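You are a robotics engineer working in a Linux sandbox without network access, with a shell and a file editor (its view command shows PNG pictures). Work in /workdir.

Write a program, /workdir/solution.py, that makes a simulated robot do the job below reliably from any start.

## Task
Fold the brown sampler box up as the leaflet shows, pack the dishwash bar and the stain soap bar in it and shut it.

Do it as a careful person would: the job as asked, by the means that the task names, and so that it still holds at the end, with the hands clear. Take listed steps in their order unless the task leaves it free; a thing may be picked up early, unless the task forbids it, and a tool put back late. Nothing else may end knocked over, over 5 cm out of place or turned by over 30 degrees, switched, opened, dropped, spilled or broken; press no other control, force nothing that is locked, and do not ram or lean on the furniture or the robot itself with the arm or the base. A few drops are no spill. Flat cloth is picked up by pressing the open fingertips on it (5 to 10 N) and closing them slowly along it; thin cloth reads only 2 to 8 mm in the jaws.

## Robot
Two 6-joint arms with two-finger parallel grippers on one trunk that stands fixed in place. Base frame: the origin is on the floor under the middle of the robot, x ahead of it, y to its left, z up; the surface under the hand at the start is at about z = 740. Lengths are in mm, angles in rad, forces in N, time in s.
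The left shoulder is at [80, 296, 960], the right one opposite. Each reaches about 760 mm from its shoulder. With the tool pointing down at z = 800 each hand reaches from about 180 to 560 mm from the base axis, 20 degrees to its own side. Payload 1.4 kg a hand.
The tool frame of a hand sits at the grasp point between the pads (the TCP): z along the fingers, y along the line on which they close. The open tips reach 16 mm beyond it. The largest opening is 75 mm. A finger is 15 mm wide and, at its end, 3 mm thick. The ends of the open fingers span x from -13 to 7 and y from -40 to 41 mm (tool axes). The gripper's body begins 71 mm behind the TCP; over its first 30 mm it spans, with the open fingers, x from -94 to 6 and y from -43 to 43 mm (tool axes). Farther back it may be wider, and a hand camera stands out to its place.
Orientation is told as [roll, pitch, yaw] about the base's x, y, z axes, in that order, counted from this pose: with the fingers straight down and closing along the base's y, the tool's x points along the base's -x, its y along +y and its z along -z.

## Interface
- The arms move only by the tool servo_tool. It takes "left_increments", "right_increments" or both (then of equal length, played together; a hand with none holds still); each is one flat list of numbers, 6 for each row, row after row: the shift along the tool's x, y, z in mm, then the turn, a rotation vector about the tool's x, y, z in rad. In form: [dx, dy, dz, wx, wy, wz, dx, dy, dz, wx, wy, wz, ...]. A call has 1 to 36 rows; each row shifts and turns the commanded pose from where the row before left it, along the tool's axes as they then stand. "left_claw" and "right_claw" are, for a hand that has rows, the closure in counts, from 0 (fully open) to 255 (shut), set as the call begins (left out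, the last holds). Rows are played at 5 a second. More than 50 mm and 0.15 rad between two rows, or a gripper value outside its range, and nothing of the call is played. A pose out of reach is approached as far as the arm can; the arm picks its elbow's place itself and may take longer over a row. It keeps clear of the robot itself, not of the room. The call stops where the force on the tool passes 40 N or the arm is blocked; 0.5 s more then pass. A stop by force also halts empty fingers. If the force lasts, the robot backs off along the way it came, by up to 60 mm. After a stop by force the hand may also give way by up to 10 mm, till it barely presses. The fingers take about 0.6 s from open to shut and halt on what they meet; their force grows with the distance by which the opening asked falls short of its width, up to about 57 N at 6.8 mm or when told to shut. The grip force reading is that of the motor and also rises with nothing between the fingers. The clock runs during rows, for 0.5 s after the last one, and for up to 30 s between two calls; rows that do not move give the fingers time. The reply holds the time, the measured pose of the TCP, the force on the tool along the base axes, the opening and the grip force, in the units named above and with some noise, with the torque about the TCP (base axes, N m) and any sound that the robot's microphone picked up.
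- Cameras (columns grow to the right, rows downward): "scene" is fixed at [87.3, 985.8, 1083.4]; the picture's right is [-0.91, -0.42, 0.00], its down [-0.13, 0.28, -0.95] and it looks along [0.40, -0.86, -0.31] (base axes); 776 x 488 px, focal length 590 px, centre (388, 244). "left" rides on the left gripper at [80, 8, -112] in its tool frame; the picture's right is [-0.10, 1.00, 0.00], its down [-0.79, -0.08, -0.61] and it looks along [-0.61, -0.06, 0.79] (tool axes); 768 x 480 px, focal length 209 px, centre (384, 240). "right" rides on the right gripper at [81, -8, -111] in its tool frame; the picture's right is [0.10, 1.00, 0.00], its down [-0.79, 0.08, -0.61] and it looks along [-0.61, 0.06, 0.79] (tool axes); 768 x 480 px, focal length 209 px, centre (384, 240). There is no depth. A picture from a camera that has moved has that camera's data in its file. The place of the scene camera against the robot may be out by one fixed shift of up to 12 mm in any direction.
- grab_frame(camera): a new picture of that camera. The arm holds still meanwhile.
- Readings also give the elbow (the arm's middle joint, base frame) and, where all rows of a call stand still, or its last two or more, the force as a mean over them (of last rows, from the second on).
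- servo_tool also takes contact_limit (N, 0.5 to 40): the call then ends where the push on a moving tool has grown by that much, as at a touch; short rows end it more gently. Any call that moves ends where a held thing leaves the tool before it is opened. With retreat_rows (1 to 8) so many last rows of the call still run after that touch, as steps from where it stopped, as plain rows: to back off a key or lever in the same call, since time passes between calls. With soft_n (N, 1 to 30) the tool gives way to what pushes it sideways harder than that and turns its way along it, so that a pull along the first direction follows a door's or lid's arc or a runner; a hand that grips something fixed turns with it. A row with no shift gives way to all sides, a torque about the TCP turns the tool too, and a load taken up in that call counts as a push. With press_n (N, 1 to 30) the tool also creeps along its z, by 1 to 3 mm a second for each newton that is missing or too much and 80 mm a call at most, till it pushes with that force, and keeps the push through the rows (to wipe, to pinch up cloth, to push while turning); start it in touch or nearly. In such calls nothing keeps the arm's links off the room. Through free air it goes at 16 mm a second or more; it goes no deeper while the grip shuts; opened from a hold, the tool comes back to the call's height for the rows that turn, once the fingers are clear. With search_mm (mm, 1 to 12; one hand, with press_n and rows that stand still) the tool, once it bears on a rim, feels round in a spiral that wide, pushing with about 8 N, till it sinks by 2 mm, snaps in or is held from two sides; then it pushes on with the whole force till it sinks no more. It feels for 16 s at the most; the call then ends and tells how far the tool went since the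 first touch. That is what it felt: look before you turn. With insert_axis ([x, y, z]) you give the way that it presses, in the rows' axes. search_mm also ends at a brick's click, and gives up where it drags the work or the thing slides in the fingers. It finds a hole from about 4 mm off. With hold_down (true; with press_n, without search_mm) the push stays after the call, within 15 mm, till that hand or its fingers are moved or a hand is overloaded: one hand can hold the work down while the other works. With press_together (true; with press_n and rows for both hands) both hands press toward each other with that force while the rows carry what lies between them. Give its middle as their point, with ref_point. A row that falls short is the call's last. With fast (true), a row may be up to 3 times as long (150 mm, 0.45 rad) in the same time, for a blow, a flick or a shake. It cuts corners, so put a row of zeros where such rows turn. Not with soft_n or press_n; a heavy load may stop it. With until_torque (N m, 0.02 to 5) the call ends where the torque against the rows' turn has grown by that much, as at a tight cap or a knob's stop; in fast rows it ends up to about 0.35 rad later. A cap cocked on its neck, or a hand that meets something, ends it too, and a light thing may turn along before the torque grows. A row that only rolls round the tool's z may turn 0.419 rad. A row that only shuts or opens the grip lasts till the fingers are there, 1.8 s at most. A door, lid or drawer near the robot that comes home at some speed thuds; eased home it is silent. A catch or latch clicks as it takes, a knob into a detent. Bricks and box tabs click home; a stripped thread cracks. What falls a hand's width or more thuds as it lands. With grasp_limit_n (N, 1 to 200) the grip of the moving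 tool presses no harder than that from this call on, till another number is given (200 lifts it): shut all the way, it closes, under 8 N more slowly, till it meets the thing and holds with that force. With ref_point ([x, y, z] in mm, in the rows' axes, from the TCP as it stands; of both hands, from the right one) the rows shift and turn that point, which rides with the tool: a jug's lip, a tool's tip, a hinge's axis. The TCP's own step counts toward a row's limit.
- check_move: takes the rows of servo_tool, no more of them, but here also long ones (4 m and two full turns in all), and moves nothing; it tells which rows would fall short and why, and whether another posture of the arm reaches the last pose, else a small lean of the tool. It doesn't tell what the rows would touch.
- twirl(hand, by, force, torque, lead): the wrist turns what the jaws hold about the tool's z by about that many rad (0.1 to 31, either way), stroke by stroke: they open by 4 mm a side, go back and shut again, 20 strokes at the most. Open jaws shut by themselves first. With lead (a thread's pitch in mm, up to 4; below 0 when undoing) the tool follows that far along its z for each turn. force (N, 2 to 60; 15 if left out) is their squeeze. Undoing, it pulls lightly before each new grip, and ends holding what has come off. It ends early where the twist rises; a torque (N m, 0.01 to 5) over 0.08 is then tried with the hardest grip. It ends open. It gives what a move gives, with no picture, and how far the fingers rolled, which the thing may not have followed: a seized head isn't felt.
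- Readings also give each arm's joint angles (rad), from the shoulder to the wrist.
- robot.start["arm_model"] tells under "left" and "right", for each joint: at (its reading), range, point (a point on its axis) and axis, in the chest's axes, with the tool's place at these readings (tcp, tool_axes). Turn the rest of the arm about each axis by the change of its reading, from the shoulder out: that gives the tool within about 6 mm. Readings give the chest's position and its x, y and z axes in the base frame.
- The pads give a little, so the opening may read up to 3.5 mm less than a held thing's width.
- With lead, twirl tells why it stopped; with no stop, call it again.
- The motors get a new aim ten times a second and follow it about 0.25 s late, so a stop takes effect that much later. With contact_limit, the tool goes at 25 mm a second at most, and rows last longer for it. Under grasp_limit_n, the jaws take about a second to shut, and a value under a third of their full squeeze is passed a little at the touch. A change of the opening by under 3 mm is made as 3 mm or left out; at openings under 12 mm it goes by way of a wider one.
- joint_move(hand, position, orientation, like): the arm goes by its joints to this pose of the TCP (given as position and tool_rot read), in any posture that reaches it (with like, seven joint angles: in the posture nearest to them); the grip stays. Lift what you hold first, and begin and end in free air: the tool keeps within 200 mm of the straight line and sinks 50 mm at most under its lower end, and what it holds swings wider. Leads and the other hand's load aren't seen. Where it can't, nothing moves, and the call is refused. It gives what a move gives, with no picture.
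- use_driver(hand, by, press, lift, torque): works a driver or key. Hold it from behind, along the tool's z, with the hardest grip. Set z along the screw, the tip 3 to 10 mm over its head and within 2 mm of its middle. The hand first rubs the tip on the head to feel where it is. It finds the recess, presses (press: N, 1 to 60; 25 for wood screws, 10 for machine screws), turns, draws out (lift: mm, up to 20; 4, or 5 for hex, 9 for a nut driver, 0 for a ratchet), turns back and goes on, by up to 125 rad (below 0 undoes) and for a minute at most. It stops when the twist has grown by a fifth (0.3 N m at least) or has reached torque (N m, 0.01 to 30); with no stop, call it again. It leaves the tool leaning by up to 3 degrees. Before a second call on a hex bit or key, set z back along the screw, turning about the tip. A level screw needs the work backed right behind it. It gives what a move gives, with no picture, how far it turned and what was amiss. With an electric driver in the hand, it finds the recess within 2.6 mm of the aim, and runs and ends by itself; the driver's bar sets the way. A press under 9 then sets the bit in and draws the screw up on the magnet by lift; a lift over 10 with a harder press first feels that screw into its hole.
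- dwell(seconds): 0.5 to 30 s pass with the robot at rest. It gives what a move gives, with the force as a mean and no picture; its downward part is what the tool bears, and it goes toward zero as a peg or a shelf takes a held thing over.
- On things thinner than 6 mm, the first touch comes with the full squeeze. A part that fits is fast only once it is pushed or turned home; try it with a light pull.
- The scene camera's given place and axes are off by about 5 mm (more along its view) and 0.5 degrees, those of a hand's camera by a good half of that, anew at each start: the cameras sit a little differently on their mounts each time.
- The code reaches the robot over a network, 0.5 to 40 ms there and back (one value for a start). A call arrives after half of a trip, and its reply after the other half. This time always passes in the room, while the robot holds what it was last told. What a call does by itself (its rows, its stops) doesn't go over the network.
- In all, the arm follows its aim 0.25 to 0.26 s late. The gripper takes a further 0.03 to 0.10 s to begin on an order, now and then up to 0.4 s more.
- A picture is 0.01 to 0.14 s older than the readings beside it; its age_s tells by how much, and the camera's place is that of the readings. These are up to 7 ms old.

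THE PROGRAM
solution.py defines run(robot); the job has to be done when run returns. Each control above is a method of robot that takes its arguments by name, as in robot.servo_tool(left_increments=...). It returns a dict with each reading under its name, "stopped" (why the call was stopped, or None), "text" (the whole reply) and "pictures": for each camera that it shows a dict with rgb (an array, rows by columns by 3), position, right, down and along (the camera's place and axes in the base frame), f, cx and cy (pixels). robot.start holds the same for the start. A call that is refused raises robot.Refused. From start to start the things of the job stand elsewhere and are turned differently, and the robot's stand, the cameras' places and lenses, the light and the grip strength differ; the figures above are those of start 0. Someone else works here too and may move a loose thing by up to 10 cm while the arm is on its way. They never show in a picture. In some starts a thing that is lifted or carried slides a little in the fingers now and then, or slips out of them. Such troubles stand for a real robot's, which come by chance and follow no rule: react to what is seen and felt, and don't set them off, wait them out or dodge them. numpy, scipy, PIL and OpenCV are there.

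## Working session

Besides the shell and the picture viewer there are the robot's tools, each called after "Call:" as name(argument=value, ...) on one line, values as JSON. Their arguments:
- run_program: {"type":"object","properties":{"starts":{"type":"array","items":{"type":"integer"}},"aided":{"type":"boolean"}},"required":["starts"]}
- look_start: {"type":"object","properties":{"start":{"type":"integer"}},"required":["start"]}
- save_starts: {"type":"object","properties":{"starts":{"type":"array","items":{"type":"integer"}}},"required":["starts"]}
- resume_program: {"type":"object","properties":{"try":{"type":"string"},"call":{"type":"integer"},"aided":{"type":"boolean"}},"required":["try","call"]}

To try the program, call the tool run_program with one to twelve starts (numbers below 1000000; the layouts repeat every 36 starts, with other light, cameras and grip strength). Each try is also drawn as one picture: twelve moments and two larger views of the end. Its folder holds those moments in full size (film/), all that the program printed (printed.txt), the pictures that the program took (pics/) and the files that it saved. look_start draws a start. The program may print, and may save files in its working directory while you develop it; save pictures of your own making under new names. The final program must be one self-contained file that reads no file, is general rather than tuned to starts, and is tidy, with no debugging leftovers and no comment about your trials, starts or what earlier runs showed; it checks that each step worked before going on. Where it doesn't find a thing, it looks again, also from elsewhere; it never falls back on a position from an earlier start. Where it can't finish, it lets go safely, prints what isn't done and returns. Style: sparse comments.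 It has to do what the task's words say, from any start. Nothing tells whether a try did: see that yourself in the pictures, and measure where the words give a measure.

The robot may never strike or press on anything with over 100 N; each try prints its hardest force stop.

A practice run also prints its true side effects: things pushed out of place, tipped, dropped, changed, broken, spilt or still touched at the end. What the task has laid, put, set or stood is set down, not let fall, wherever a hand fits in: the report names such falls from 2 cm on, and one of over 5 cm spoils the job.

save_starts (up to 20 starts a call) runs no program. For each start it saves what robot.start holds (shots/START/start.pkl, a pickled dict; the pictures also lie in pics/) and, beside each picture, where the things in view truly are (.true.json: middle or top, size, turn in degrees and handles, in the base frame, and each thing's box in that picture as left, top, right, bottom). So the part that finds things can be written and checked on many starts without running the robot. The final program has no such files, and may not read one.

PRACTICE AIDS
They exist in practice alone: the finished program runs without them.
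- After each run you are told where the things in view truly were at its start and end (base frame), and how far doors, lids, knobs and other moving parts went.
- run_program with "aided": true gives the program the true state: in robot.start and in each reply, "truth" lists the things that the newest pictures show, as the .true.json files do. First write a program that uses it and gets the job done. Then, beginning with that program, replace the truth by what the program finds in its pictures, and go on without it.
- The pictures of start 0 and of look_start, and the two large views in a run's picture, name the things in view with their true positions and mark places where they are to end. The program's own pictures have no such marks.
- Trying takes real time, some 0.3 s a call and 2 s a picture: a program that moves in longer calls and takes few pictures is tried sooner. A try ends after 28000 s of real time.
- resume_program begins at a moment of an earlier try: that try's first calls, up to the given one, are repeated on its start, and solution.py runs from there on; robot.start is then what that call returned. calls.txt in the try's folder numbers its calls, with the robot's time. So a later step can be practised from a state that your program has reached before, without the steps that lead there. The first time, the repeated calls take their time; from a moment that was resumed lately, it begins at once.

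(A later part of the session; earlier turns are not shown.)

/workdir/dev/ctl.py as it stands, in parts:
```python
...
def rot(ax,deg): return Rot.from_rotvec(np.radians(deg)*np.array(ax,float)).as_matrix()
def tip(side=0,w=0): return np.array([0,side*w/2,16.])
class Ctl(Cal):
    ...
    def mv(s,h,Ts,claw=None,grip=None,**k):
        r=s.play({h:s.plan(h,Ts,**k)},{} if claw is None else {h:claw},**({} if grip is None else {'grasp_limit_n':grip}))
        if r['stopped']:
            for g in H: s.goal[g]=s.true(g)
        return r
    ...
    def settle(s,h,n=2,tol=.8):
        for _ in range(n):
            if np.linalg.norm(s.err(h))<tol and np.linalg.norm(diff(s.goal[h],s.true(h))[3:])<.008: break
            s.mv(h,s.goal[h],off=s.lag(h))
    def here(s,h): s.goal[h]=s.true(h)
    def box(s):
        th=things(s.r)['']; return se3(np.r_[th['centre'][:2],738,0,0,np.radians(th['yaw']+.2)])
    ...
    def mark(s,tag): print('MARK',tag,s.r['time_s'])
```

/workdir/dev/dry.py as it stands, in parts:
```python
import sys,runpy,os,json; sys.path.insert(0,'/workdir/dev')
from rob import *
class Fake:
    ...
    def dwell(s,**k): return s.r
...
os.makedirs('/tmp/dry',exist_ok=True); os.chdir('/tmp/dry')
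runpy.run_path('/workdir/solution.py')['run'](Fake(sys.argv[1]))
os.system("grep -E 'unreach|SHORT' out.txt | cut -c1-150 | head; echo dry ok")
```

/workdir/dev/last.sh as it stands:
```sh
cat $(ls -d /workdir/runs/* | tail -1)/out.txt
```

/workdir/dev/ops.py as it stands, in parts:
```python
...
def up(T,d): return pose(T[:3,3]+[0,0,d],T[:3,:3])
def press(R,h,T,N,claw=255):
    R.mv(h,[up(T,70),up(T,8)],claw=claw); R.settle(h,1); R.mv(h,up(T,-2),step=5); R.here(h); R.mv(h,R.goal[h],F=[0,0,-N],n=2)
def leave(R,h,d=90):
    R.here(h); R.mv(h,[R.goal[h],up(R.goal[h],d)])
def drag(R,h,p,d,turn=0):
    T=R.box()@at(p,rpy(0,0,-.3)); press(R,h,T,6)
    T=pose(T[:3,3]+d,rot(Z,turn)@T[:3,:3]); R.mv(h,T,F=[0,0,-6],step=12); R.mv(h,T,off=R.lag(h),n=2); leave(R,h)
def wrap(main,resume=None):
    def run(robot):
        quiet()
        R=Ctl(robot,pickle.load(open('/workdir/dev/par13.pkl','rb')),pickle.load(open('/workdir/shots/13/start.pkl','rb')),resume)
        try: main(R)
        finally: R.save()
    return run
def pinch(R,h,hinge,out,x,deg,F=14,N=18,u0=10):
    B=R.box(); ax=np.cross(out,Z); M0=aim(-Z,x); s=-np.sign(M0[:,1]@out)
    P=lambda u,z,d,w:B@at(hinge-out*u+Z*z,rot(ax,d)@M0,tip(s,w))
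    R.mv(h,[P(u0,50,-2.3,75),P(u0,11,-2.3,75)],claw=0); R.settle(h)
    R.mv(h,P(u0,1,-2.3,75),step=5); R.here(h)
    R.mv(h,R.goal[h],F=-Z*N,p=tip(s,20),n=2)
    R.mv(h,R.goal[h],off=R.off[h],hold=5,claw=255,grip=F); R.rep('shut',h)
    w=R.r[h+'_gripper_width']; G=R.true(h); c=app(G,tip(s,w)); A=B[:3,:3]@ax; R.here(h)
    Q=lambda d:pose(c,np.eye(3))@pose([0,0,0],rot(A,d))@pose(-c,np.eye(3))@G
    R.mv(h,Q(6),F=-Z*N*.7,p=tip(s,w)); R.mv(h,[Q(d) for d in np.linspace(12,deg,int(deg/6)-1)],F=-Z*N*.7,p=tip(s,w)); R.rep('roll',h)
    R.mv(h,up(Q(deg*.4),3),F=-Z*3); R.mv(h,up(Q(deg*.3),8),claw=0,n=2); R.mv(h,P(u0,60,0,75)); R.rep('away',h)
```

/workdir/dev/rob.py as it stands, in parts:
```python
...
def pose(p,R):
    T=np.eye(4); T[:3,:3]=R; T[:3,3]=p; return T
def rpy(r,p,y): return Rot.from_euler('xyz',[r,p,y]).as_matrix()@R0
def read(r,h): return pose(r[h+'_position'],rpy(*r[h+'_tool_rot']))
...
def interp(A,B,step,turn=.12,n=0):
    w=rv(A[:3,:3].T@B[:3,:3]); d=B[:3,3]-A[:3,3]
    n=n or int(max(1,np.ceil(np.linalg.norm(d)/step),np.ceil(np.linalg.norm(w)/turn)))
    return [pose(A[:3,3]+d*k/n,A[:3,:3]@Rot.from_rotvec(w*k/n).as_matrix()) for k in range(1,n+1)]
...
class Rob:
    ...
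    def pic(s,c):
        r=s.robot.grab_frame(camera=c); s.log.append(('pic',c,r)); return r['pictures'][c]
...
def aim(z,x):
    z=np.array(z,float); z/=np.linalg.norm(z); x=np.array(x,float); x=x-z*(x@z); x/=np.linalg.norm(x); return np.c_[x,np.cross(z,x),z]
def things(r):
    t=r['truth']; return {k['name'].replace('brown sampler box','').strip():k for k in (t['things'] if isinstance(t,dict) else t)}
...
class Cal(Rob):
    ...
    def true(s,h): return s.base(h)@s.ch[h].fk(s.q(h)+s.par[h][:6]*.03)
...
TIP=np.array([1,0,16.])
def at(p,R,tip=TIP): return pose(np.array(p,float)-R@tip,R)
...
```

Call:
run_program(starts=[13], aided=true)

```text
start 13: the program ran to its end; ended at 128 s after 91 calls; force stops 1, the hardest at 40 N; side effects: none; picture: runs/016_start13/film.png
truly, at the start (base frame, mm): brown sampler box middle [452.0, 91.0, 741.0], turned 4.0 degrees; dishwash bar middle [325.0, -253.0, 749.0], turned 169.0 degrees; brown sampler box inside top [452.0, 93.0, 743.0], turned 4.0 degrees; stain soap bar middle [450.0, -267.0, 749.0], turned 138.0 degrees; brown sampler box left lid wing middle [331.0, 302.0, 741.0], turned to 0.0 degrees (shut 90.0, open 0.0); brown sampler box inner wall middle [466.0, -84.0, 741.0], turned to 0.0 degrees (shut 90.0, open 0.0); brown sampler box left front ear middle [346.0, -25.0, 741.0], turned to -0.0 degrees (shut 90.0, open 0.0); brown sampler box lid flap middle [428.0, 407.0, 741.0], turned to 0.0 degrees (shut 90.0, open 0.0); brown sampler box wall top middle [463.0, -52.0, 741.0], turned to -0.0 degrees (shut 90.0, open 0.0); brown sampler box lid middle [436.0, 307.0, 741.0], turned to 0.0 degrees (shut 90.0, open 0.0); brown sampler box front wall middle [461.0, -20.0, 741.0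], turned to -0.0 degrees (shut 90.0, open 0.0); brown sampler box left back ear middle [329.0, 189.0, 741.0], turned to 0.0 degrees (shut 90.0, open 0.0); brown sampler box left side middle [337.0, 82.0, 741.0], turned to -0.0 degrees (shut 90.0, open 0.0); brown sampler box back wall middle [444.0, 201.0, 741.0], turned to -0.0 degrees (shut 90.0, open 0.0); brown sampler box right lid wing middle [539.0, 318.0, 741.0], turned to 0.0 degrees (shut 90.0, open 0.0); brown sampler box right front ear middle [576.0, -7.0, 741.0], turned to -0.0 degrees (shut 90.0, open 0.0)
truly, at the end (base frame, mm): brown sampler box middle [375.0, 132.0, 742.0], turned 4.0 degrees; dishwash bar middle [325.0, -253.0, 749.0], turned 169.0 degrees; brown sampler box inside top [374.0, 133.0, 743.0], turned 4.0 degrees; stain soap bar middle [450.0, -267.0, 749.0], turned 138.0 degrees; brown sampler box right lid wing middle [464.0, 358.0, 742.0], turned to -0.0 degrees (shut 90.0, open 0.0); brown sampler box right back ear middle [482.0, 247.0, 745.0], turned to 0.1 degrees (shut 90.0, open 0.0); brown sampler box lid middle [360.0, 347.0, 742.0], turned to -0.0 degrees (shut 90.0, open 0.0); brown sampler box lid flap middle [353.0, 447.0, 747.0], turned to 13.7 degrees (shut 90.0, open 0.0); brown sampler box back wall middle [367.0, 242.0, 742.0], turned to -0.0 degrees (shut 90.0, open 0.0); brown sampler box left lid wing middle [255.0, 344.0, 744.0], turned to 7.0 degrees (shut 90.0, open 0.0); brown sampler box right side middle [490.0, 140.0, 745.0], turned to 6.4 degrees (shut 90.0, open 0.0); brown sampler box inner wall middle [387.0, -43.0, 742.0], turned to -0.0 degrees (shut 90.0, open 0.0); brown sampler box left back ear middle [252.0, 231.0, 746.0], turned to 0.2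 degrees (shut 90.0, open 0.0); yellow t-shirt middle [748.0, 510.0, 772.0], its own corners (two of the hem, then the upper outer ends) [[669.0, 505.0, 741.0], [741.0, 513.0, 741.0], [797.0, 411.0, 741.0], [693.0, 587.0, 741.0]], the middle of its top edge [832.0, 487.0, 745.0], 20% lying open; brown sampler box wall top middle [385.0, -11.0, 742.0], turned to -0.0 degrees (shut 90.0, open 0.0); brown sampler box left front ear middle [267.0, 16.0, 746.0], turned to 0.1 degrees (shut 90.0, open 0.0)
truly, parts that move: brown sampler box left lid wing turns from 90 (shut) to 0 (open) degrees: 0 at the start, 0 to 27 on the way, 7 at the end; brown sampler box inner wall turns from 90 (shut) to 0 (open) degrees: 0 at the start, 0 to 0 on the way, -0 at the end; brown sampler box left front ear turns from 90 (shut) to 0 (open) degrees: -0 at the start, -0 to 0.2 on the way, 0.1 at the end; brown sampler box lid flap turns from 90 (shut) to 0 (open) degrees: 0 at the start, 0 to 38.7 on the way, 13.7 at the end; brown sampler box wall top turns from 90 (shut) to 0 (open) degrees: -0 at the start, -0 to -0 on the way, -0 at the end; brown sampler box lid turns from 90 (shut) to 0 (open) degrees: 0 at the start, -0.2 to 0.1 on the way, -0 at the end; brown sampler box front wall turns from 90 (shut) to 0 (open) degrees: -0 at the start, -0 to 0.4 on the way, 0 at the end; brown sampler box left back ear turns from 90 (shut) to 0 (open) degrees: 0 at the start, 0 to 0.2 on the way, 0.2 at the end
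```

```bash
cd /workdir; sh dev/last.sh
```

```text
right side 14 22 40 10 set 0.1
  roll -2 a  0 w68 g14 fz22 in -11,0.8 out 57,-2.1
  roll  2 a  6 w68 g13 fz28 in -14,-1.2 out 54,0.9
  roll  6 a 11 w68 g11 fz29 in -14,-1.1 out 53,6.5
  roll 11 a 16 w67 g10 fz29 in -14,-1.4 out 52,10.9
  roll 15 a 21 w66 g10 fz28 in -13,-1.4 out 51,15.5
  roll 19 a 26 w64 g7 fz25 in -12,-1.2 out 48,19.6
  roll 24 a 20 w56 g0 fz21 in -2,0.3 out 49,22.9
  set 7.5
left side 8 22 60 10 set 0.0
  roll -2 a  0 w66 g12 fz20 in -4,-0.2 out 61,-2.0
  roll  2 a  5 w65 g11 fz24 in -6,-0.3 out 60,2.4
  roll  7 a 10 w65 g10 fz24 in -6,0.2 out 59,8.3
  roll 12 a 15 w65 g8 fz28 in -5,-0.4 out 59,12.7
  roll 15 a 20 w65 g6 fz25 in -5,0.5 out 57,17.7
  roll 20 a 25 w62 g8 fz24 in -4,0.8 out 54,22.0
  roll 24 a 29 w61 g6 fz25 in -3,0.8 out 53,25.9
  roll 29 a 10 w47 g0 fz18 in 1,1.8 out 43,24.5
  set 10.5
STOP stopped in row 1 (left hand): the force on the tool passed its limit at 40 N (the rea
right lid wing 20 26 40 16 set 0.2
  roll -2 a  0 w67 g0 fz5 in -14,3.8 out 53,1.3
  roll  2 a  0 w67 g0 fz30 in -19,-2.3 out 48,-0.5
  set 0.3
left lid wing 10 15 60 16 set 0.2
  roll -2 a  0 w61 g8 fz23 in -6,-0.2 out 55,-1.8
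  roll  3 a  5 w61 g8 fz23 in -7,-1.2 out 54,1.5
  roll  8 a 12 w60 g17 fz25 in -6,-0.9 out 54,7.6
  roll 12 a 17 w58 g10 fz25 in -5,-0.2 out 52,11.8
  roll 16 a 22 w58 g8 fz26 in -4,-0.2 out 51,16.0
  roll 20 a 27 w58 g5 fz28 in -4,0.2 out 50,20.2
  roll 23 a  7 w32 g0 fz21 in 0,2.4 out 30,15.2
  set 7.0
lid flap 14 22 40 18 set 0.3
  roll -2 a  0 w67 g10 fz27 in -16,1.2 out 51,-0.9
  roll  2 a  5 w67 g9 fz30 in -17,-0.1 out 50,2.1
  roll  7 a 12 w66 g15 fz30 in -16,-0.3 out 49,7.8
  roll 11 a 17 w66 g13 fz30 in -17,-0.5 out 48,11.8
  roll 15 a 24 w65 g9 fz30 in -17,-0.6 out 46,16.3
  roll 20 a 30 w63 g8 fz30 in -15,-0.4 out 45,21.1
  roll 26 a 33 w54 g7 fz27 in -5,1.9 out 43,25.2
  roll 31 a 34 w46 g18 fz22 in 3,3.6 out 42,27.3
  roll 36 a 39 w46 g16 fz17 in 1,3.6 out 39,30.4
  set 13.7
flat     l t112 tip [132.9  33.7   2.4] F [ 88.3 -21.6  -6.5] [ 7 -1 14] w0.0 g0 [375.0, 132.0, 745.0] 4.0 t2 risi=2 lesi=10 
after    l t114 tip [135.3  34.1  87.3] F [316.9 -73.8  73.7] [ 9 -3 -1] w0.0 g0 [375.0, 132.0, 741.0] 4.0 t0 risi=6 lesi=10 
flat     l t119 tip [-134.5   29.     1.4] F [-1.  -0.5 -8.9] [ 3 -1 13] w0.0 g0 [374.0, 132.0, 750.0] 4.0 t5 lesi=5 leliwi=7 risi=6 
after    l t121 tip [-130.9   26.8   85.3] F [  8.9 -10.1  16.9] [-1 -1 -3] w0.0 g0 [375.0, 132.0, 741.0] 4.0 t0 lesi=9 leliwi=7 risi=6 
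flat     l t127 tip [125.5 236.1   3.6] F [-24.5  -4.8  -8.2] [ 0  0 17] w0.0 g0 [375.0, 132.0, 742.0] 4.0 t0 lifl=14 leliwi=7 risi=6 
after    l t128 tip [131.  235.7  85.3] F [ 9.9  2.8 10.6] [ 2  0 -3] w0.0 g0 [375.0, 132.0, 742.0] 4.0 t0 lifl=14 leliwi=7 risi=6 
```

```bash
cd /workdir; python3 - <<'E'
s=open('/workdir/dev/ops.py').read()
s=s[:s.index('def pinch')]
s+='''def counts(w): return int(round(255*(1-w/75)))
def pinch(R,h,name,hinge,out,x,L,ds=(8,16,24,32,40),N=18,uf=4,bias=30):
    B=R.box(); ax=np.cross(out,Z); M0=aim(-Z,x); s=-np.sign(M0[:,1]@out); u0=(75-L+uf)/2+1; t0=-2.3
    P=lambda u,z,d,w:B@at(hinge-out*u+Z*z,rot(ax,d)@M0,tip(s,w))
    an=lambda:things(R.r)[name]['now']
    R.mv(h,[P(u0,50,t0,75),P(u0,11,t0,75)],claw=0); R.settle(h)
    R.mv(h,P(u0,1,t0,75),step=5); R.here(h)
    R.mv(h,R.goal[h],F=-Z*N,p=tip(s,bias),n=2)
    R.mv(h,R.goal[h],off=R.off[h],hold=3,claw=counts(L+uf-1))
    def rep():
        w=R.r[h+'_gripper_width']; L=np.linalg.inv(R.box())@R.true(h); a=app(L,tip(s,w))
        return f" | r{np.degrees(np.arcsin(L[:3,2]@out)):.0f} a{an():.0f} w{w:.1f} g{R.r[h+'_grip_force']:.0f} f{R.r[h+'_force'][2]:.0f} in{(a-hinge)@out:.0f}"
    txt=rep(); w=R.r[h+'_gripper_width']; G=R.true(h); c=app(G,tip(s,w+6)); A=B[:3,:3]@ax; R.here(h)
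    Q=lambda d:pose(c,np.eye(3))@pose([0,0,0],rot(A,d))@pose(-c,np.eye(3))@G
    for d in ds:
        R.mv(h,Q(d),F=-Z*N,p=tip(s,w)); txt+=rep()
    R.mv(h,up(Q(d*.5),3),F=-Z*2); R.mv(h,up(Q(d*.4),8),claw=0,n=2); R.mv(h,P(u0,60,0,75)); print(name,N,uf,txt,f'set {an():.1f}')
def push(R,h,hinge,out,M,name,L=58.5,last=168):
    B=R.box(); ax=np.cross(out,Z); s=np.sign(M[:,1]@out); a0=things(R.r)[name]['now']
    def P(d,dl=0,dz=0):
        t=np.radians(d); c=np.interp(d,[a0,60,90],[12,12,19])
        p=out*(L*np.cos(t)+1.5*np.sin(t))+Z*(L*np.sin(t)-c) if d<=90 else rot(ax,d)@(out*(L-19)-Z*1.5)
        return B@at(hinge+1.5*Z+p-out*dl+Z*dz,M,tip(s,75)+[7,0,0])
    R.mv(h,[P(a0,-8,50),P(a0,-8)],claw=0); R.settle(h)
    R.mv(h,P(a0,12),step=8); R.rep('touch',h)
    for ds,dl in (([30,45],14),([60,75],14),([90,105],16),([120,135],14),([150,160],8)):
        R.mv(h,[P(d,dl) for d in ds],n=2); R.rep(f'push{ds[-1]}',h)
    R.mv(h,P(last,4,-6),n=2); R.rep('last',h)
    return lambda:(R.mv(h,[P(d) for d in (150,130,110,90)]+[P(90,-15),P(90,-15,45)]),R.rep('off',h))
'''
open('/workdir/dev/ops.py','w').write(s)
E
cat > solution.py <<'E'
import sys; sys.path.insert(0,'/workdir/dev')
from ops import *
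def main(R):
    h='left'
    drag(R,h,[0,65,3],[-85,50,0],-4); R.pic('scene')
    pinch(R,h,'right lid wing',np.array([82,235,0]),U,V,51.3,uf=8)
    pinch(R,h,'left lid wing',np.array([-82,235,0]),-U,V,51.3,N=12)
    pinch(R,h,'lid flap',np.array([0,292.6,0]),V,-U,50.2,ds=(40,))
    pinch(R,h,'right side',np.array([86.5,30,0]),U,V,58.5)
    pinch(R,h,'left side',np.array([-86.5,30,0]),-U,V,58.5,ds=(8,38))
    R.mv(h,at([330,260,880],rpy(0,0,-1))); R.mark('sides pinched')
    B=R.box(); A=B@at([0,-55,3],rot(U,35)@aim(-Z,-V),TIP+[6,0,0]); press(R,'right',A,22); R.rep('hold','right')
    M=rot(U,-20)@aim(-Z,V)
    off=push(R,h,U*86.5+V*50,U,M,'right side'); R.pic('scene'); off()
    off=push(R,h,-U*86.5+V*50,-U,M,'left side'); R.r=R.robot.dwell(seconds=20); R.rep('dwelt',h); off()
    R.rep('hold','right'); leave(R,'right'); R.mark('sides up'); R.pic('scene')
run=wrap(main)
E
python3 dev/dry.py 13 385 135 0| tail -3
```

```text
dry ok
```

Call:
run_program(starts=[13], aided=true)

```text
start 13: the program ran to its end; ended at 143 s after 100 calls; force stops 2, the hardest at 56 N; side effects: none; picture: runs/017_start13/film.png
truly, at the start (base frame, mm): brown sampler box middle [452.0, 91.0, 741.0], turned 4.0 degrees; dishwash bar middle [325.0, -253.0, 749.0], turned 169.0 degrees; brown sampler box inside top [452.0, 93.0, 743.0], turned 4.0 degrees; stain soap bar middle [450.0, -267.0, 749.0], turned 138.0 degrees; brown sampler box left lid wing middle [331.0, 302.0, 741.0], turned to 0.0 degrees (shut 90.0, open 0.0); brown sampler box inner wall middle [466.0, -84.0, 741.0], turned to 0.0 degrees (shut 90.0, open 0.0); brown sampler box left front ear middle [346.0, -25.0, 741.0], turned to -0.0 degrees (shut 90.0, open 0.0); brown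 sampler box lid flap middle [428.0, 407.0, 741.0], turned to 0.0 degrees (shut 90.0, open 0.0); brown sampler box wall top middle [463.0, -52.0, 741.0], turned to -0.0 degrees (shut 90.0, open 0.0); brown sampler box lid middle [436.0, 307.0, 741.0], turned to 0.0 degrees (shut 90.0, open 0.0); brown sampler box front wall middle [461.0, -20.0, 741.0], turned to -0.0 degrees (shut 90.0, open 0.0); brown sampler box left back ear middle [329.0, 189.0, 741.0], turned to 0.0 degrees (shut 90.0, open 0.0); brown sampler box left side middle [337.0, 82.0, 741.0], turned to -0.0 degrees (shut 90.0, open 0.0); brown sampler box back wall middle [444.0, 201.0, 741.0], turned to -0.0 degrees (shut 90.0, open 0.0); brown sampler box right lid wing middle [539.0, 318.0, 741.0], turned to 0.0 degrees (shut 90.0, open 0.0); brown sampler box right front ear middle [576.0, -7.0, 741.0], turned to -0.0 degrees (shut 90.0, open 0.0)
truly, at the end (base frame, mm): brown sampler box middle [389.0, 129.0, 741.0], turned 5.0 degrees; dishwash bar middle [325.0, -253.0, 749.0], turned 169.0 degrees; brown sampler box inside top [389.0, 131.0, 743.0], turned 5.0 degrees; stain soap bar middle [450.0, -267.0, 749.0], turned 138.0 degrees; brown sampler box front wall middle [400.0, 19.0, 742.0], turned to 0.2 degrees (shut 90.0, open 0.0); brown sampler box left side middle [274.0, 118.0, 742.0], turned to 1.1 degrees (shut 90.0, open 0.0); brown sampler box left back ear middle [264.0, 225.0, 742.0], turned to 0.6 degrees (shut 90.0, open 0.0); brown sampler box wall top middle [403.0, -14.0, 742.0], turned to 0.0 degrees (shut 90.0, open 0.0); brown sampler box back wall middle [379.0, 239.0, 742.0], turned to 0.1 degrees (shut 90.0, open 0.0); brown sampler box inner wall middle [406.0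, -45.0, 742.0], turned to -0.0 degrees (shut 90.0, open 0.0); brown sampler box right front ear middle [514.0, 33.0, 747.0], turned to 0.2 degrees (shut 90.0, open 0.0); brown sampler box right side middle [504.0, 140.0, 747.0], turned to 10.6 degrees (shut 90.0, open 0.0); brown sampler box left front ear middle [285.0, 11.0, 742.0], turned to 0.3 degrees (shut 90.0, open 0.0); brown sampler box left lid wing middle [265.0, 338.0, 742.0], turned to 0.2 degrees (shut 90.0, open 0.0); brown sampler box lid middle [369.0, 344.0, 742.0], turned to -0.1 degrees (shut 90.0, open 0.0); brown sampler box right back ear middle [494.0, 247.0, 747.0], turned to 0.2 degrees (shut 90.0, open 0.0)
truly, parts that move: brown sampler box left lid wing turns from 90 (shut) to 0 (open) degrees: 0 at the start, 0 to 8.5 on the way, 0.2 at the end; brown sampler box inner wall turns from 90 (shut) to 0 (open) degrees: 0 at the start, 0 to 0 on the way, -0 at the end; brown sampler box left front ear turns from 90 (shut) to 0 (open) degrees: -0 at the start, -0 to 0.3 on the way, 0.3 at the end; brown sampler box lid flap turns from 90 (shut) to 0 (open) degrees: 0 at the start, 0 to 15.1 on the way, 15.1 at the end; brown sampler box wall top turns from 90 (shut) to 0 (open) degrees: -0 at the start, -0 to -0 on the way, 0 at the end; brown sampler box lid turns from 90 (shut) to 0 (open) degrees: 0 at the start, -0.2 to 0.3 on the way, -0.1 at the end; brown sampler box front wall turns from 90 (shut) to 0 (open) degrees: -0 at the start, -0 to 0.4 on the way, 0.2 at the end; brown sampler box left back ear turns from 90 (shut) to 0 (open) degrees: 0 at the start, 0 to 0.6 on the way, 0.6 at the end
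```

```bash
cd /workdir; sh dev/last.sh
```

```text
right lid wing 18 8  | r-2 a2 w59.8 g7 f20 in-9 | r6 a11 w59.5 g5 f24 in-10 | r13 a5 w58.3 g0 f24 in-11 | r21 a3 w58.1 g0 f24 in-11 | r29 a3 w58.0 g0 f23 in-11 | r38 a3 w57.8 g0 f18 in-11 set 2.9
left lid wing 12 4  | r-2 a1 w55.3 g4 f8 in-5 | r5 a8 w55.2 g4 f7 in-6 | r13 a0 w54.2 g0 f12 in-7 | r21 a0 w54.2 g0 f14 in-6 | r29 a0 w54.1 g0 f12 in-7 | r37 a0 w54.1 g0 f12 in-7 set 0.1
lid flap 18 4  | r-2 a3 w55.7 g14 f20 in-4 | r37 a15 w52.6 g0 f15 in-4 set 15.1
right side 18 4  | r-2 a1 w63.5 g12 f20 in-7 | r5 a10 w63.4 g10 f24 in-9 | r13 a19 w62.9 g8 f24 in-8 | r22 a27 w62.3 g4 f25 in-9 | r30 a9 w61.0 g0 f23 in-8 | r38 a9 w60.8 g0 f22 in-9 set 8.9
left side 18 4  | r-2 a0 w62.5 g6 f12 in-3 | r5 a8 w62.3 g5 f16 in-3 | r35 a1 w60.8 g0 f20 in-5 set 1.4
MARK sides pinched 86.2
hold     r t93 tip [ -6.2 -55.6  -1.1] F [ -8.7  -4.6 -14.2] [-2 -4 27] w0.0 g43 [389.0, 128.0, 741.0] 5.0 t0 risi=9 lesi=1 
touch    l t98 tip [109.2  43.5   6.9] F [ 7.6 -2.6 -4.8] [8 2 7] w74.2 g0 [389.0, 128.0, 741.0] 5.0 t0 risi=9 lesi=1 riliwi=3 
push45   l t99 tip [80.8 46.7 31.3] F [ 4.4 -3.4  2.9] [ 7  0 -3] w74.5 g0 [389.0, 128.0, 741.0] 5.0 t0 risi=11 lesi=1 riliwi=3 
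push75   l t100 tip [48.7 45.5 41.9] F [ 4.1 -1.5  3. ] [ 7  0 -2] w74.5 g0 [389.0, 129.0, 741.0] 5.0 t0 risi=11 lesi=1 riliwi=3 
push105  l t102 tip [22.7 46.1 40.4] F [-7.8 -2.3  1.6] [ 7 -1 -2] w74.5 g0 [389.0, 129.0, 741.0] 5.0 t0 risi=11 lesi=1 riliwi=3 
push135  l t103 tip [ 6.3 44.6 32.2] F [-8.6 -0.1 -0.4] [ 6  0 -2] w74.5 g0 [389.0, 129.0, 741.0] 5.0 t0 risi=11 lesi=1 riliwi=3 
push160  l t104 tip [ 2.5 43.5 19.8] F [-0.  -0.3 -3.8] [0 1 2] w74.5 g0 [389.0, 129.0, 741.0] 5.0 t0 risi=11 lesi=1 riliwi=3 
last     l t105 tip [ 2.3 42.8 10.6] F [ 8.8 -5.2 -8.7] [-2  3 10] w74.6 g1 [389.0, 129.0, 741.0] 5.0 t0 risi=11 lesi=1 riliwi=3 
off      l t107 tip [68.5 40.  85.3] F [-2.5  4.2  4.9] [ 0 -1 -4] w74.5 g0 [389.0, 129.0, 741.0] 5.0 t0 risi=11 lesi=1 riliwi=3 
STOP stopped in row 9 (left hand): the force on the tool passed its limit at 41 N (the rea
STOP stopped in row 5 (left hand): the force on the tool passed its limit at 56 N (the rea
touch    l t112 tip [-129.8   51.7    6.2] F [ 2.2 -1.5 -0.9] [-1  0 17] w74.2 g0 [389.0, 129.0, 741.0] 5.0 t0 risi=11 
push45   l t113 tip [-77.6  45.   28.2] F [ 7.3  0.  15.1] [ 0 -1 -5] w74.5 g0 [389.0, 129.0, 741.0] 5.0 t0 lesi=1 risi=11 
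push75   l t114 tip [-50.3  43.3  42.1] F [12.6  4.   7.5] [-4  0  0] w74.5 g0 [389.0, 129.0, 741.0] 5.0 t0 lesi=1 risi=11 
push105  l t116 tip [-23.3  45.3  40.1] F [18.2  0.9  4.8] [-6  0  1] w74.5 g0 [389.0, 129.0, 741.0] 5.0 t0 lesi=1 risi=11 
push135  l t117 tip [-7.1 47.4 30.4] F [15.8 -1.9  4. ] [-6  1  2] w74.5 g0 [389.0, 129.0, 741.0] 5.0 t0 lesi=1 risi=11 
push160  l t118 tip [-6.6 48.6 16.5] F [17.7 -2.6  1.6] [-6  1  2] w74.5 g0 [389.0, 129.0, 741.0] 5.0 t0 lesi=1 risi=11 
last     l t119 tip [-8.1 48.3  5.9] F [11.7 -4.5  0.5] [-1  0  3] w74.5 g0 [389.0, 129.0, 741.0] 5.0 t0 lesi=1 risi=11 
dwelt    l t140 tip [-7.9 47.9  4.7] F [12.7 -3.8  3.5] [-1  0  1] w74.5 g0 [389.0, 129.0, 741.0] 5.0 t0 lesi=1 risi=11 
off      l t142 tip [-61.9  43.4  83.5] F [23.4 -7.  16.2] [ 0  1 -3] w74.5 g0 [389.0, 129.0, 741.0] 5.0 t0 lesi=1 risi=11 
hold     r t142 tip [ -0.4 -51.6   7. ] F [ 2.   2.1 -0.2] [ 1 -1  3] w0.0 g43 [389.0, 129.0, 741.0] 5.0 t0 lesi=1 risi=11 
MARK sides up 142.9
```

```bash
cd /workdir; sed -i 's/^KP=.*/KP=np.array([280,280,280,17,15,15.])/' dev/ctl.py; python3 - <<'E'
s=open('/workdir/dev/ops.py').read()
s=s[:s.index('def pinch')]
s+='''def pinch(R,h,name,hinge,out,x,L,ds=(8,16,24,32,40),N=20,F=9,Hh=6,bias=30):
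    B=R.box(); ax=np.cross(out,Z); M0=aim(-Z,x); s=-np.sign(M0[:,1]@out); u0=70-L; t0=-2.3; O=B[:3,:3]@out
    P=lambda u,z,d,w:B@at(hinge-out*u+Z*z,rot(ax,d)@M0,tip(s,w))
    an=lambda:things(R.r)[name]['now']
    R.mv(h,[P(u0,50,t0,75),P(u0,11,t0,75)],claw=0); R.settle(h)
    R.mv(h,P(u0,1,t0,75),step=5); R.here(h)
    R.mv(h,R.goal[h],F=-Z*N*.7,p=tip(s,bias),n=2)
    R.mv(h,R.goal[h],F=-Z*N-O*Hh,p=tip(s,bias),n=4,hold=2,claw=255,grip=F)
    def rep():
        w=R.r[h+'_gripper_width']; L=np.linalg.inv(R.box())@R.true(h); a=app(L,tip(s,w))
        return f" | r{np.degrees(np.arcsin(L[:3,2]@out)):.0f} a{an():.0f} w{w:.0f} g{R.r[h+'_grip_force']:.0f} f{R.r[h+'_force'][2]:.0f},{R.r[h+'_force']@O:.0f} in{(a-hinge)@out:.0f}"
    txt=rep(); w=R.r[h+'_gripper_width']; G=R.true(h); c=app(G,tip(s,w+6)); A=B[:3,:3]@ax; R.here(h); c[2]+=2; G=up(G,2)
    Q=lambda d:pose(c,np.eye(3))@pose([0,0,0],rot(A,d))@pose(-c,np.eye(3))@G
    for d in ds:
        R.mv(h,Q(d),F=-Z*N-O*Hh,p=tip(s,w)); txt+=rep()
    R.mv(h,up(Q(d*.5),3),F=-Z*2); R.mv(h,up(Q(d*.4),8),claw=0,n=2); R.mv(h,P(u0,60,0,75)); print(name,N,F,Hh,txt,f'set {an():.1f}',R.box()[:2,3]-B[:2,3])
def push(R,h,hinge,out,M,name,L=58.5,last=168):
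    B=R.box(); ax=np.cross(out,Z); s=np.sign(M[:,1]@out); a0=things(R.r)[name]['now']; O=B[:3,:3]@out; p0=tip(s,75)+[7,0,0]
    def P(d,dl=0,dz=0):
        t=np.radians(d); c=np.interp(d,[a0,60,90],[min(18,L*np.sin(np.radians(a0))-4),17,16])
        p=out*(L*np.cos(t)+1.5*np.sin(t))+Z*(L*np.sin(t)-c) if d<=90 else rot(ax,d)@(out*(L-16)-Z*1.5)
        return B@at(hinge+1.5*Z+p-out*dl+Z*dz,M,p0)
    R.mv(h,[P(a0,-8,50),P(a0,-8,2)],claw=0); R.settle(h)
    R.mv(h,P(a0),F=-O*8,p=p0,n=3); R.rep('touch',h)
    for ds,f in (([30,45],(8,0)),([60,75],(9,0)),([90,105],(10,3)),([120,135],(9,9)),([150,160],(5,15))):
        R.mv(h,[P(d) for d in ds],n=2,F=-O*f[0]-Z*f[1],p=p0); R.rep(f'push{ds[-1]}',h)
    R.mv(h,P(last),n=2,F=-O*2-Z*17,p=p0); R.rep('last',h)
    return lambda:(R.mv(h,[P(d) for d in (150,130,110,90)]+[P(90,-15),P(90,-15,45)]),R.rep('off',h))
'''
open('/workdir/dev/ops.py','w').write(s)
s=open('/workdir/solution.py').read()
s=s.replace("51.3,uf=8)","51.3)").replace("51.3,N=12)","51.3,F=13,Hh=9)").replace("50.2,ds=(40,))","50.2,F=6,Hh=9)").replace("V,58.5)","V,58.5,F=12,Hh=7)").replace("ds=(8,38)","ds=(8,38),F=12,Hh=7")
open('/workdir/solution.py','w').write(s)
E
python3 dev/dry.py 13 385 135 0| tail -3
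```

```text
dry ok
```

Call:
run_program(starts=[13], aided=true)

```text
start 13: the program ran to its end; ended at 153 s after 106 calls; force stops 0; side effects: none; picture: runs/018_start13/film.png
truly, at the start (base frame, mm): brown sampler box middle [452.0, 91.0, 741.0], turned 4.0 degrees; dishwash bar middle [325.0, -253.0, 749.0], turned 169.0 degrees; brown sampler box inside top [452.0, 93.0, 743.0], turned 4.0 degrees; stain soap bar middle [450.0, -267.0, 749.0], turned 138.0 degrees; brown sampler box left lid wing middle [331.0, 302.0, 741.0], turned to 0.0 degrees (shut 90.0, open 0.0); brown sampler box inner wall middle [466.0, -84.0, 741.0], turned to 0.0 degrees (shut 90.0, open 0.0); brown sampler box left front ear middle [346.0, -25.0, 741.0], turned to -0.0 degrees (shut 90.0, open 0.0); brown sampler box lid flap middle [428.0, 407.0, 741.0], turned to 0.0 degrees (shut 90.0, open 0.0); brown sampler box wall top middle [463.0, -52.0, 741.0], turned to -0.0 degrees (shut 90.0, open 0.0); brown sampler box lid middle [436.0, 307.0, 741.0], turned to 0.0 degrees (shut 90.0, open 0.0); brown sampler box front wall middle [461.0, -20.0, 741.0], turned to -0.0 degrees (shut 90.0, open 0.0); brown sampler box left back ear middle [329.0, 189.0, 741.0], turned to 0.0 degrees (shut 90.0, open 0.0); brown sampler box left side middle [337.0, 82.0, 741.0], turned to -0.0 degrees (shut 90.0, open 0.0); brown sampler box back wall middle [444.0, 201.0, 741.0], turned to -0.0 degrees (shut 90.0, open 0.0); brown sampler box right lid wing middle [539.0, 318.0, 741.0], turned to 0.0 degrees (shut 90.0, open 0.0); brown sampler box right front ear middle [576.0, -7.0, 741.0], turned to -0.0 degrees (shut 90.0, open 0.0)
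truly, at the end (base frame, mm): brown sampler box middle [397.0, 103.0, 742.0], turned -4.0 degrees; dishwash bar middle [325.0, -253.0, 749.0], turned 169.0 degrees; brown sampler box inside top [397.0, 105.0, 743.0], turned -4.0 degrees; stain soap bar middle [450.0, -267.0, 749.0], turned 138.0 degrees; brown sampler box front wall middle [390.0, -7.0, 742.0], turned to 0.1 degrees (shut 90.0, open 0.0); brown sampler box left side middle [282.0, 110.0, 748.0], turned to 13.2 degrees (shut 90.0, open 0.0); brown sampler box wall top middle [388.0, -40.0, 742.0], turned to -0.1 degrees (shut 90.0, open 0.0); brown sampler box left back ear middle [289.0, 218.0, 748.0], turned to 0.1 degrees (shut 90.0, open 0.0); brown sampler box right side middle [486.0, 98.0, 771.0], turned to 84.0 degrees (shut 90.0, open 0.0); brown sampler box right front ear middle [497.0, -5.0, 769.0], turned to -36.2 degrees (shut 90.0, open 0.0); brown sampler box inner wall middle [386.0, -72.0, 742.0], turned to -0.1 degrees (shut 90.0, open 0.0); brown sampler box back wall middle [404.0, 214.0, 742.0], turned to -0.0 degrees (shut 90.0, open 0.0); brown sampler box left front ear middle [275.0, 3.0, 748.0], turned to 0.2 degrees (shut 90.0, open 0.0); brown sampler box right back ear middle [510.0, 198.0, 769.0], turned to -36.1 degrees (shut 90.0, open 0.0); brown sampler box left lid wing middle [306.0, 329.0, 742.0], turned to 0.3 degrees (shut 90.0, open 0.0); brown sampler box lid middle [410.0, 319.0, 741.0], turned to 0.0 degrees (shut 90.0, open 0.0)
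truly, parts that move: brown sampler box left lid wing turns from 90 (shut) to 0 (open) degrees: 0 at the start, 0 to 0.8 on the way, 0.3 at the end; brown sampler box inner wall turns from 90 (shut) to 0 (open) degrees: 0 at the start, -0.1 to 0 on the way, -0.1 at the end; brown sampler box left front ear turns from 90 (shut) to 0 (open) degrees: -0 at the start, -0 to 0.3 on the way, 0.2 at the end; brown sampler box lid flap turns from 90 (shut) to 0 (open) degrees: 0 at the start, 0 to 43.2 on the way, 18 at the end; brown sampler box wall top turns from 90 (shut) to 0 (open) degrees: -0 at the start, -0.1 to -0 on the way, -0.1 at the end; brown sampler box lid turns from 90 (shut) to 0 (open) degrees: 0 at the start, -0.2 to 0.2 on the way, 0 at the end; brown sampler box front wall turns from 90 (shut) to 0 (open) degrees: -0 at the start, -0 to 0.6 on the way, 0.1 at the end; brown sampler box left back ear turns from 90 (shut) to 0 (open) degrees: 0 at the start, 0 to 0.2 on the way, 0.1 at the end
```

```bash
cd /workdir; sh dev/last.sh
```

```text
right lid wing 20 9 6  | r-3 a1 w66 g17 f20,6 in-20 | r4 a10 w64 g9 f23,6 in-19 | r12 a20 w60 g8 f19,7 in-16 | r19 a8 w43 g0 f16,2 in-12 | r25 a8 w21 g0 f10,5 in-12 | r30 a8 w0 g46 f9,3 in-13 set 7.9 [-9. -1.]
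left lid wing 20 13 9  | r-3 a1 w56 g2 f9,3 in-9 | r-4 a0 w39 g0 f1,3 in4 | r1 a0 w24 g0 f2,3 in-3 | r8 a0 w11 g0 f17,1 in0 | r16 a0 w0 g13 f22,-2 in2 | r23 a0 w0 g13 f28,-5 in2 set 0.3 [17. -4.]
lid flap 20 6 9  | r-2 a0 w70 g6 f23,4 in-21 | r2 a6 w66 g9 f11,7 in-16 | r10 a16 w62 g9 f19,7 in-14 | r18 a26 w62 g4 f19,6 in-15 | r25 a35 w58 g6 f19,5 in-12 | r34 a43 w54 g5 f17,6 in-10 set 18.0 [ -4. -18.]
right side 20 12 7  | r-3 a0 w68 g8 f23,9 in-17 | r3 a8 w65 g14 f24,7 in-14 | r10 a16 w65 g12 f25,5 in-15 | r18 a25 w64 g8 f26,5 in-16 | r27 a30 w54 g11 f18,7 in-5 | r35 a38 w54 g10 f19,7 in-6 set 13.4 [-12.   1.]
left side 20 12 7  | r-2 a0 w69 g12 f21,7 in-11 | r2 a4 w58 g7 f12,4 in1 | r31 a33 w55 g8 f23,2 in1 set 10.0 [14. -1.]
MARK sides pinched 94.9
hold     r t101 tip [ -4.8 -55.4   1.3] F [ 11.9   8.9 -17.4] [-3 -2 24] w0.0 g41 [389.0, 105.0, 741.0] 0.0 t0 risi=13 lesi=10 
touch    l t107 tip [101.7  44.8   4.5] F [-17.5   2.2   3.1] [9 1 1] w75.0 g2 [389.0, 105.0, 741.0] 0.0 t0 risi=15 lesi=10 riliwi=8 
push45   l t108 tip [90.9 45.9 26.3] F [-3.8 -2.3  5.2] [14  1 -1] w75.0 g2 [389.0, 105.0, 741.0] 0.0 t0 risi=39 lesi=10 riliwi=8 
push75   l t110 tip [53.9 46.5 39.1] F [ 6.2 -3.5  4.7] [6 0 2] w74.9 g2 [389.0, 105.0, 741.0] 0.0 t0 risi=82 lesi=10 riliwi=8 
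push105  l t111 tip [16.1 47.4 37.8] F [-11.3   1.5   4.1] [10 -1 -1] w75.0 g2 [388.0, 106.0, 741.0] 1.0 t0 risi=135 ribaea=-1 rifrea=-1 lesi=10 riliwi=8 
push135  l t112 tip [10.6 47.6 30.3] F [-0.9 -3.6 -4.4] [9 1 9] w75.0 g2 [388.0, 106.0, 741.0] 1.0 t0 risi=142 ribaea=-12 rifrea=-12 lesi=10 riliwi=8 
push160  l t114 tip [ 6.8 49.1 18.9] F [  4.4  -6.6 -16.9] [ 3  2 24] w74.6 g0 [388.0, 106.0, 741.0] 1.0 t0 risi=149 ribaea=-34 rifrea=-34 lesi=10 riliwi=8 
last     l t114 tip [ 4.  48.7 11.5] F [-21.4   4.8 -14.2] [-1  3 24] w74.4 g0 [388.0, 106.0, 741.0] 1.0 t0 ribaea=-76 risi=161 rifrea=-77 lesi=10 riliwi=8 
off      l t116 tip [72.7 39.6 86.8] F [-26.3  10.5   2.8] [ 1  0 -2] w74.6 g0 [388.0, 106.0, 741.0] 1.0 t0 risi=84 ribaea=-36 rifrea=-36 lesi=10 riliwi=8 
touch    l t121 tip [-104.4   40.9    9.4] F [ 9.9 -2.5 -4.9] [-11   1   1] w75.0 g2 [389.0, 106.0, 741.0] 0.0 t0 lesi=10 risi=84 rifrea=-36 ribaea=-36 
push45   l t122 tip [-96.   42.7  30. ] F [ 5.7 -0.4  4.3] [-8  1 -4] w75.0 g2 [393.0, 106.0, 741.0] -1.0 t0 lesi=31 risi=84 rifrea=-36 ribaea=-36 
push75   l t124 tip [-40.   34.3  52.3] F [-1.3 -0.3 -0.6] [-6  2  1] w74.6 g0 [398.0, 105.0, 741.0] -3.0 t0 lesi=13 risi=84 rifrea=-36 ribaea=-36 
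push105  l t125 tip [-5.7 36.  54.5] F [ 4.2 -0.8  1.2] [-6  2  0] w74.6 g0 [398.0, 105.0, 741.0] -3.0 t0 risi=84 rifrea=-36 lesi=13 ribaea=-36 
push135  l t126 tip [ 9.9 42.2 40.8] F [11.6 -5.3 -1. ] [-6  1  1] w74.6 g0 [398.0, 105.0, 741.0] -3.0 t0 risi=84 rifrea=-36 ribaea=-36 lesi=13 riliwi=8 
push160  l t128 tip [ 5.6 47.7 18.5] F [ 5.3 -3.6 -2. ] [-6  1  2] w74.6 g0 [398.0, 105.0, 741.0] -3.0 t0 risi=84 rifrea=-36 ribaea=-36 lesi=13 riliwi=8 
last     l t129 tip [-0.8 43.1 13. ] F [-2.7 -2.8 -6.9] [-4  7 13] w74.5 g0 [398.0, 105.0, 741.0] -3.0 t0 risi=84 rifrea=-36 ribaea=-36 lesi=13 
dwelt    l t149 tip [-1.2 42.3 13.1] F [-2.7 -2.7 -6.9] [ 0  6 12] w74.5 g0 [398.0, 105.0, 741.0] -3.0 t0 risi=84 rifrea=-36 ribaea=-36 lesi=13 
off      l t151 tip [-71.   39.9  87.6] F [-3.1 -3.1 11.6] [ 0 -1 -3] w74.6 g0 [398.0, 105.0, 741.0] -3.0 t0 risi=84 lesi=13 rifrea=-36 ribaea=-36 
hold     r t151 tip [ -8.5 -55.6   0.4] F [  5.5   4.1 -14.7] [ 1 -2 21] w0.0 g41 [398.0, 105.0, 741.0] -3.0 t0 risi=84 lesi=13 rifrea=-36 ribaea=-36 
MARK sides up 152.5
```

```bash
cd /workdir; python3 - <<'E'
s=open('/workdir/dev/ops.py').read()
s=s[:s.index('def pinch')]
s+='''def pinch(R,h,name,hinge,out,x,L,deg=34,N=19,F=13,Hh=2,bias=30):
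    B=R.box(); ax=np.cross(out,Z); M0=aim(-Z,x); s=-np.sign(M0[:,1]@out); t0=-2.3; O=B[:3,:3]@out
    an=lambda:things(R.r)[name]['now']
    u0=69-L*np.cos(np.radians(an()))
    P=lambda u,z,d,w:B@at(hinge-out*u+Z*z,rot(ax,d)@M0,tip(s,w))
    R.mv(h,[P(u0,55,t0,75),P(u0,11+L*np.sin(np.radians(an())),t0,75)],claw=0); R.settle(h)
    R.mv(h,P(u0,1,t0,75),step=6); R.here(h)
    R.mv(h,R.goal[h],F=-Z*N,p=tip(s,bias),n=2)
    R.mv(h,R.goal[h],off=R.off[h],hold=4,claw=255,grip=F)
    def rep():
        w=R.r[h+'_gripper_width']; L=np.linalg.inv(R.box())@R.true(h); a=app(L,tip(s,w))
        return f" | r{np.degrees(np.arcsin(L[:3,2]@out)):.0f} a{an():.0f} w{w:.0f} g{R.r[h+'_grip_force']:.0f} f{R.r[h+'_force'][2]:.0f},{R.r[h+'_force']@O:.0f} in{(a-hinge)@out:.0f}"
    txt=rep(); w=R.r[h+'_gripper_width']; G=R.true(h); c=app(G,tip(s,w+6)); A=B[:3,:3]@ax; R.here(h)
    Q=lambda d:pose(c,np.eye(3))@pose([0,0,0],rot(A,d))@pose(-c,np.eye(3))@G
    R.mv(h,Q(8),F=-Z*N-O*Hh,p=tip(s,w),n=2)
    R.mv(h,[Q(d) for d in np.linspace(8,deg,5)[1:]],F=-Z*N-O*Hh*2,p=tip(s,w),turn=.14); txt+=rep()
    R.mv(h,up(Q(deg*.6),4),F=-Z*1); R.mv(h,up(Q(deg*.5),10),claw=0,n=2); R.mv(h,P(u0,60,0,75)); print(name,txt,f'set {an():.1f}',R.box()[:2,3]-B[:2,3])
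    return an()
def push(R,h,hinge,out,M,name,L=58.5,last=146,under=10,N=13):
    B=R.box(); ax=np.cross(out,Z); s=np.sign(M[:,1]@out); a0=things(R.r)[name]['now']; O=B[:3,:3]@out; p0=tip(s,75)+[7,0,0]
    def P(d,dl=0,dz=0):
        t=np.radians(d); c=np.interp(d,[a0,60,90],[min(18,L*np.sin(np.radians(a0))-2),17,16]); k=np.interp(d,[60,100],[under,0])
        p=out*(L*np.cos(t)+1.5*np.sin(t)-c*np.tan(np.radians(k)))+Z*(L*np.sin(t)-c) if d<=90 else rot(ax,d)@(out*(L-16)-Z*1.5)
        return B@at(hinge+1.5*Z+p-out*dl+Z*dz,rot(ax,-k)@M,p0)
    R.mv(h,[P(a0,-10,55),P(a0,-10,2)],claw=0); R.settle(h)
    R.mv(h,P(a0),F=-O*6,p=p0,n=3); R.rep('touch',h)
    for ds,f in (([(a0+50)/2,50],(6,0)),([65,85],(6,0)),([105,125],(6,4))):
        R.mv(h,[P(d) for d in ds],n=2,F=-O*f[0]-Z*f[1],p=p0); R.rep(f'push{ds[-1]}',h)
    R.mv(h,P(last),n=3,F=-O*3-Z*8,p=p0); R.rep('last',h)
    return lambda:(R.mv(h,[P(d) for d in (130,110,90)]+[P(90,-18),P(90,-18,45)]),R.rep('off',h))
def hold(R,h,sv,v,N=22,u=0):
    press(R,h,R.box()@at([u,v,3],rot(U,-35*sv)@aim(-Z,sv*V),TIP+[6,0,0]),N); R.rep('hold',h)
def ear(R,h,su,sv,tilt=22,w=12):
    B=R.box(); M=rot(U,-tilt*sv)@aim(-Z,sv*V); s=-np.sign(M[:,1]@U*su); hg=np.array([su*86.5,sv*78.2,0]); zt=26
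    pts=np.array([[x,s*(37.5+y),16-d] for d,xs,t in ((0,(7,-8),3),(35,(7,-32),11)) for x in xs for y in (0,t)])@M.T
    p0=tip(s,75); rel=pts-M@p0
    def P(e,gap=0,dz=0,r=44):
        t=np.radians(e); d=sv*V*np.cos(t)-su*U*np.sin(t); n=su*U*np.cos(t)+sv*V*np.sin(t)
        k=rel@n; wt=np.exp(-(k-k.min())/2); c=wt@rel/wt.sum()
        return B@at(hg+d*(r-c@d)+n*(1.5+gap-k.min())+Z*(zt+dz),M,p0)
    R.mv(h,[P(-10,12,60),P(-10,12)],claw=0); R.settle(h,1)
    for es in ((0,20,40),(60,80,100),(120,140)):
        R.mv(h,[P(e,-4) for e in es],n=2); R.rep(f'ear{es[-1]}',h)
    C=B@at(hg-sv*V*33-su*U*3+Z*zt,M,tip())
    R.mv(h,C,claw=counts(w),grip=200,n=4,hold=1); R.rep('squeeze',h)
    R.mv(h,[P(140),P(115),P(90,8),P(90,8,60)],claw=0,n=2); R.rep('off',h)
'''
open('/workdir/dev/ops.py','w').write(s)
E
cat > solution.py <<'E'
import sys; sys.path.insert(0,'/workdir/dev')
from ops import *
def main(R):
    h='left'
    drag(R,h,[0,65,3],[-85,30,0],-4); R.pic('scene')
    for n,out in (('right side',U),('left side',-U)):
        for k in range(4):
            if pinch(R,h,n,out*86.5+[0,30,0],out,V,58.5)>17: break
    R.mv(h,at([330,260,880],rpy(0,0,-1))); R.mark('sides pinched')
    hold(R,'right',-1,-50)
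    M=rot(U,-20)@aim(-Z,V)
    off=push(R,h,U*86.5+V*45,U,M,'right side',under=6); R.r=R.robot.dwell(seconds=10); off()
    off=push(R,h,-U*86.5+V*45,-U,M,'left side',under=14); R.r=R.robot.dwell(seconds=30); R.r=R.robot.dwell(seconds=30); R.rep('dwelt',h); off()
    R.mark('sides up'); R.pic('scene')
    ear(R,h,1,1); ear(R,h,-1,1); R.pic('scene')
    R.mv(h,at([330,260,880],rpy(0,0,-1))); leave(R,'right'); R.mark('back ears')
run=wrap(main)
E
python3 dev/dry.py 13 385 115 0| tail -3
```

```text
dry ok
```

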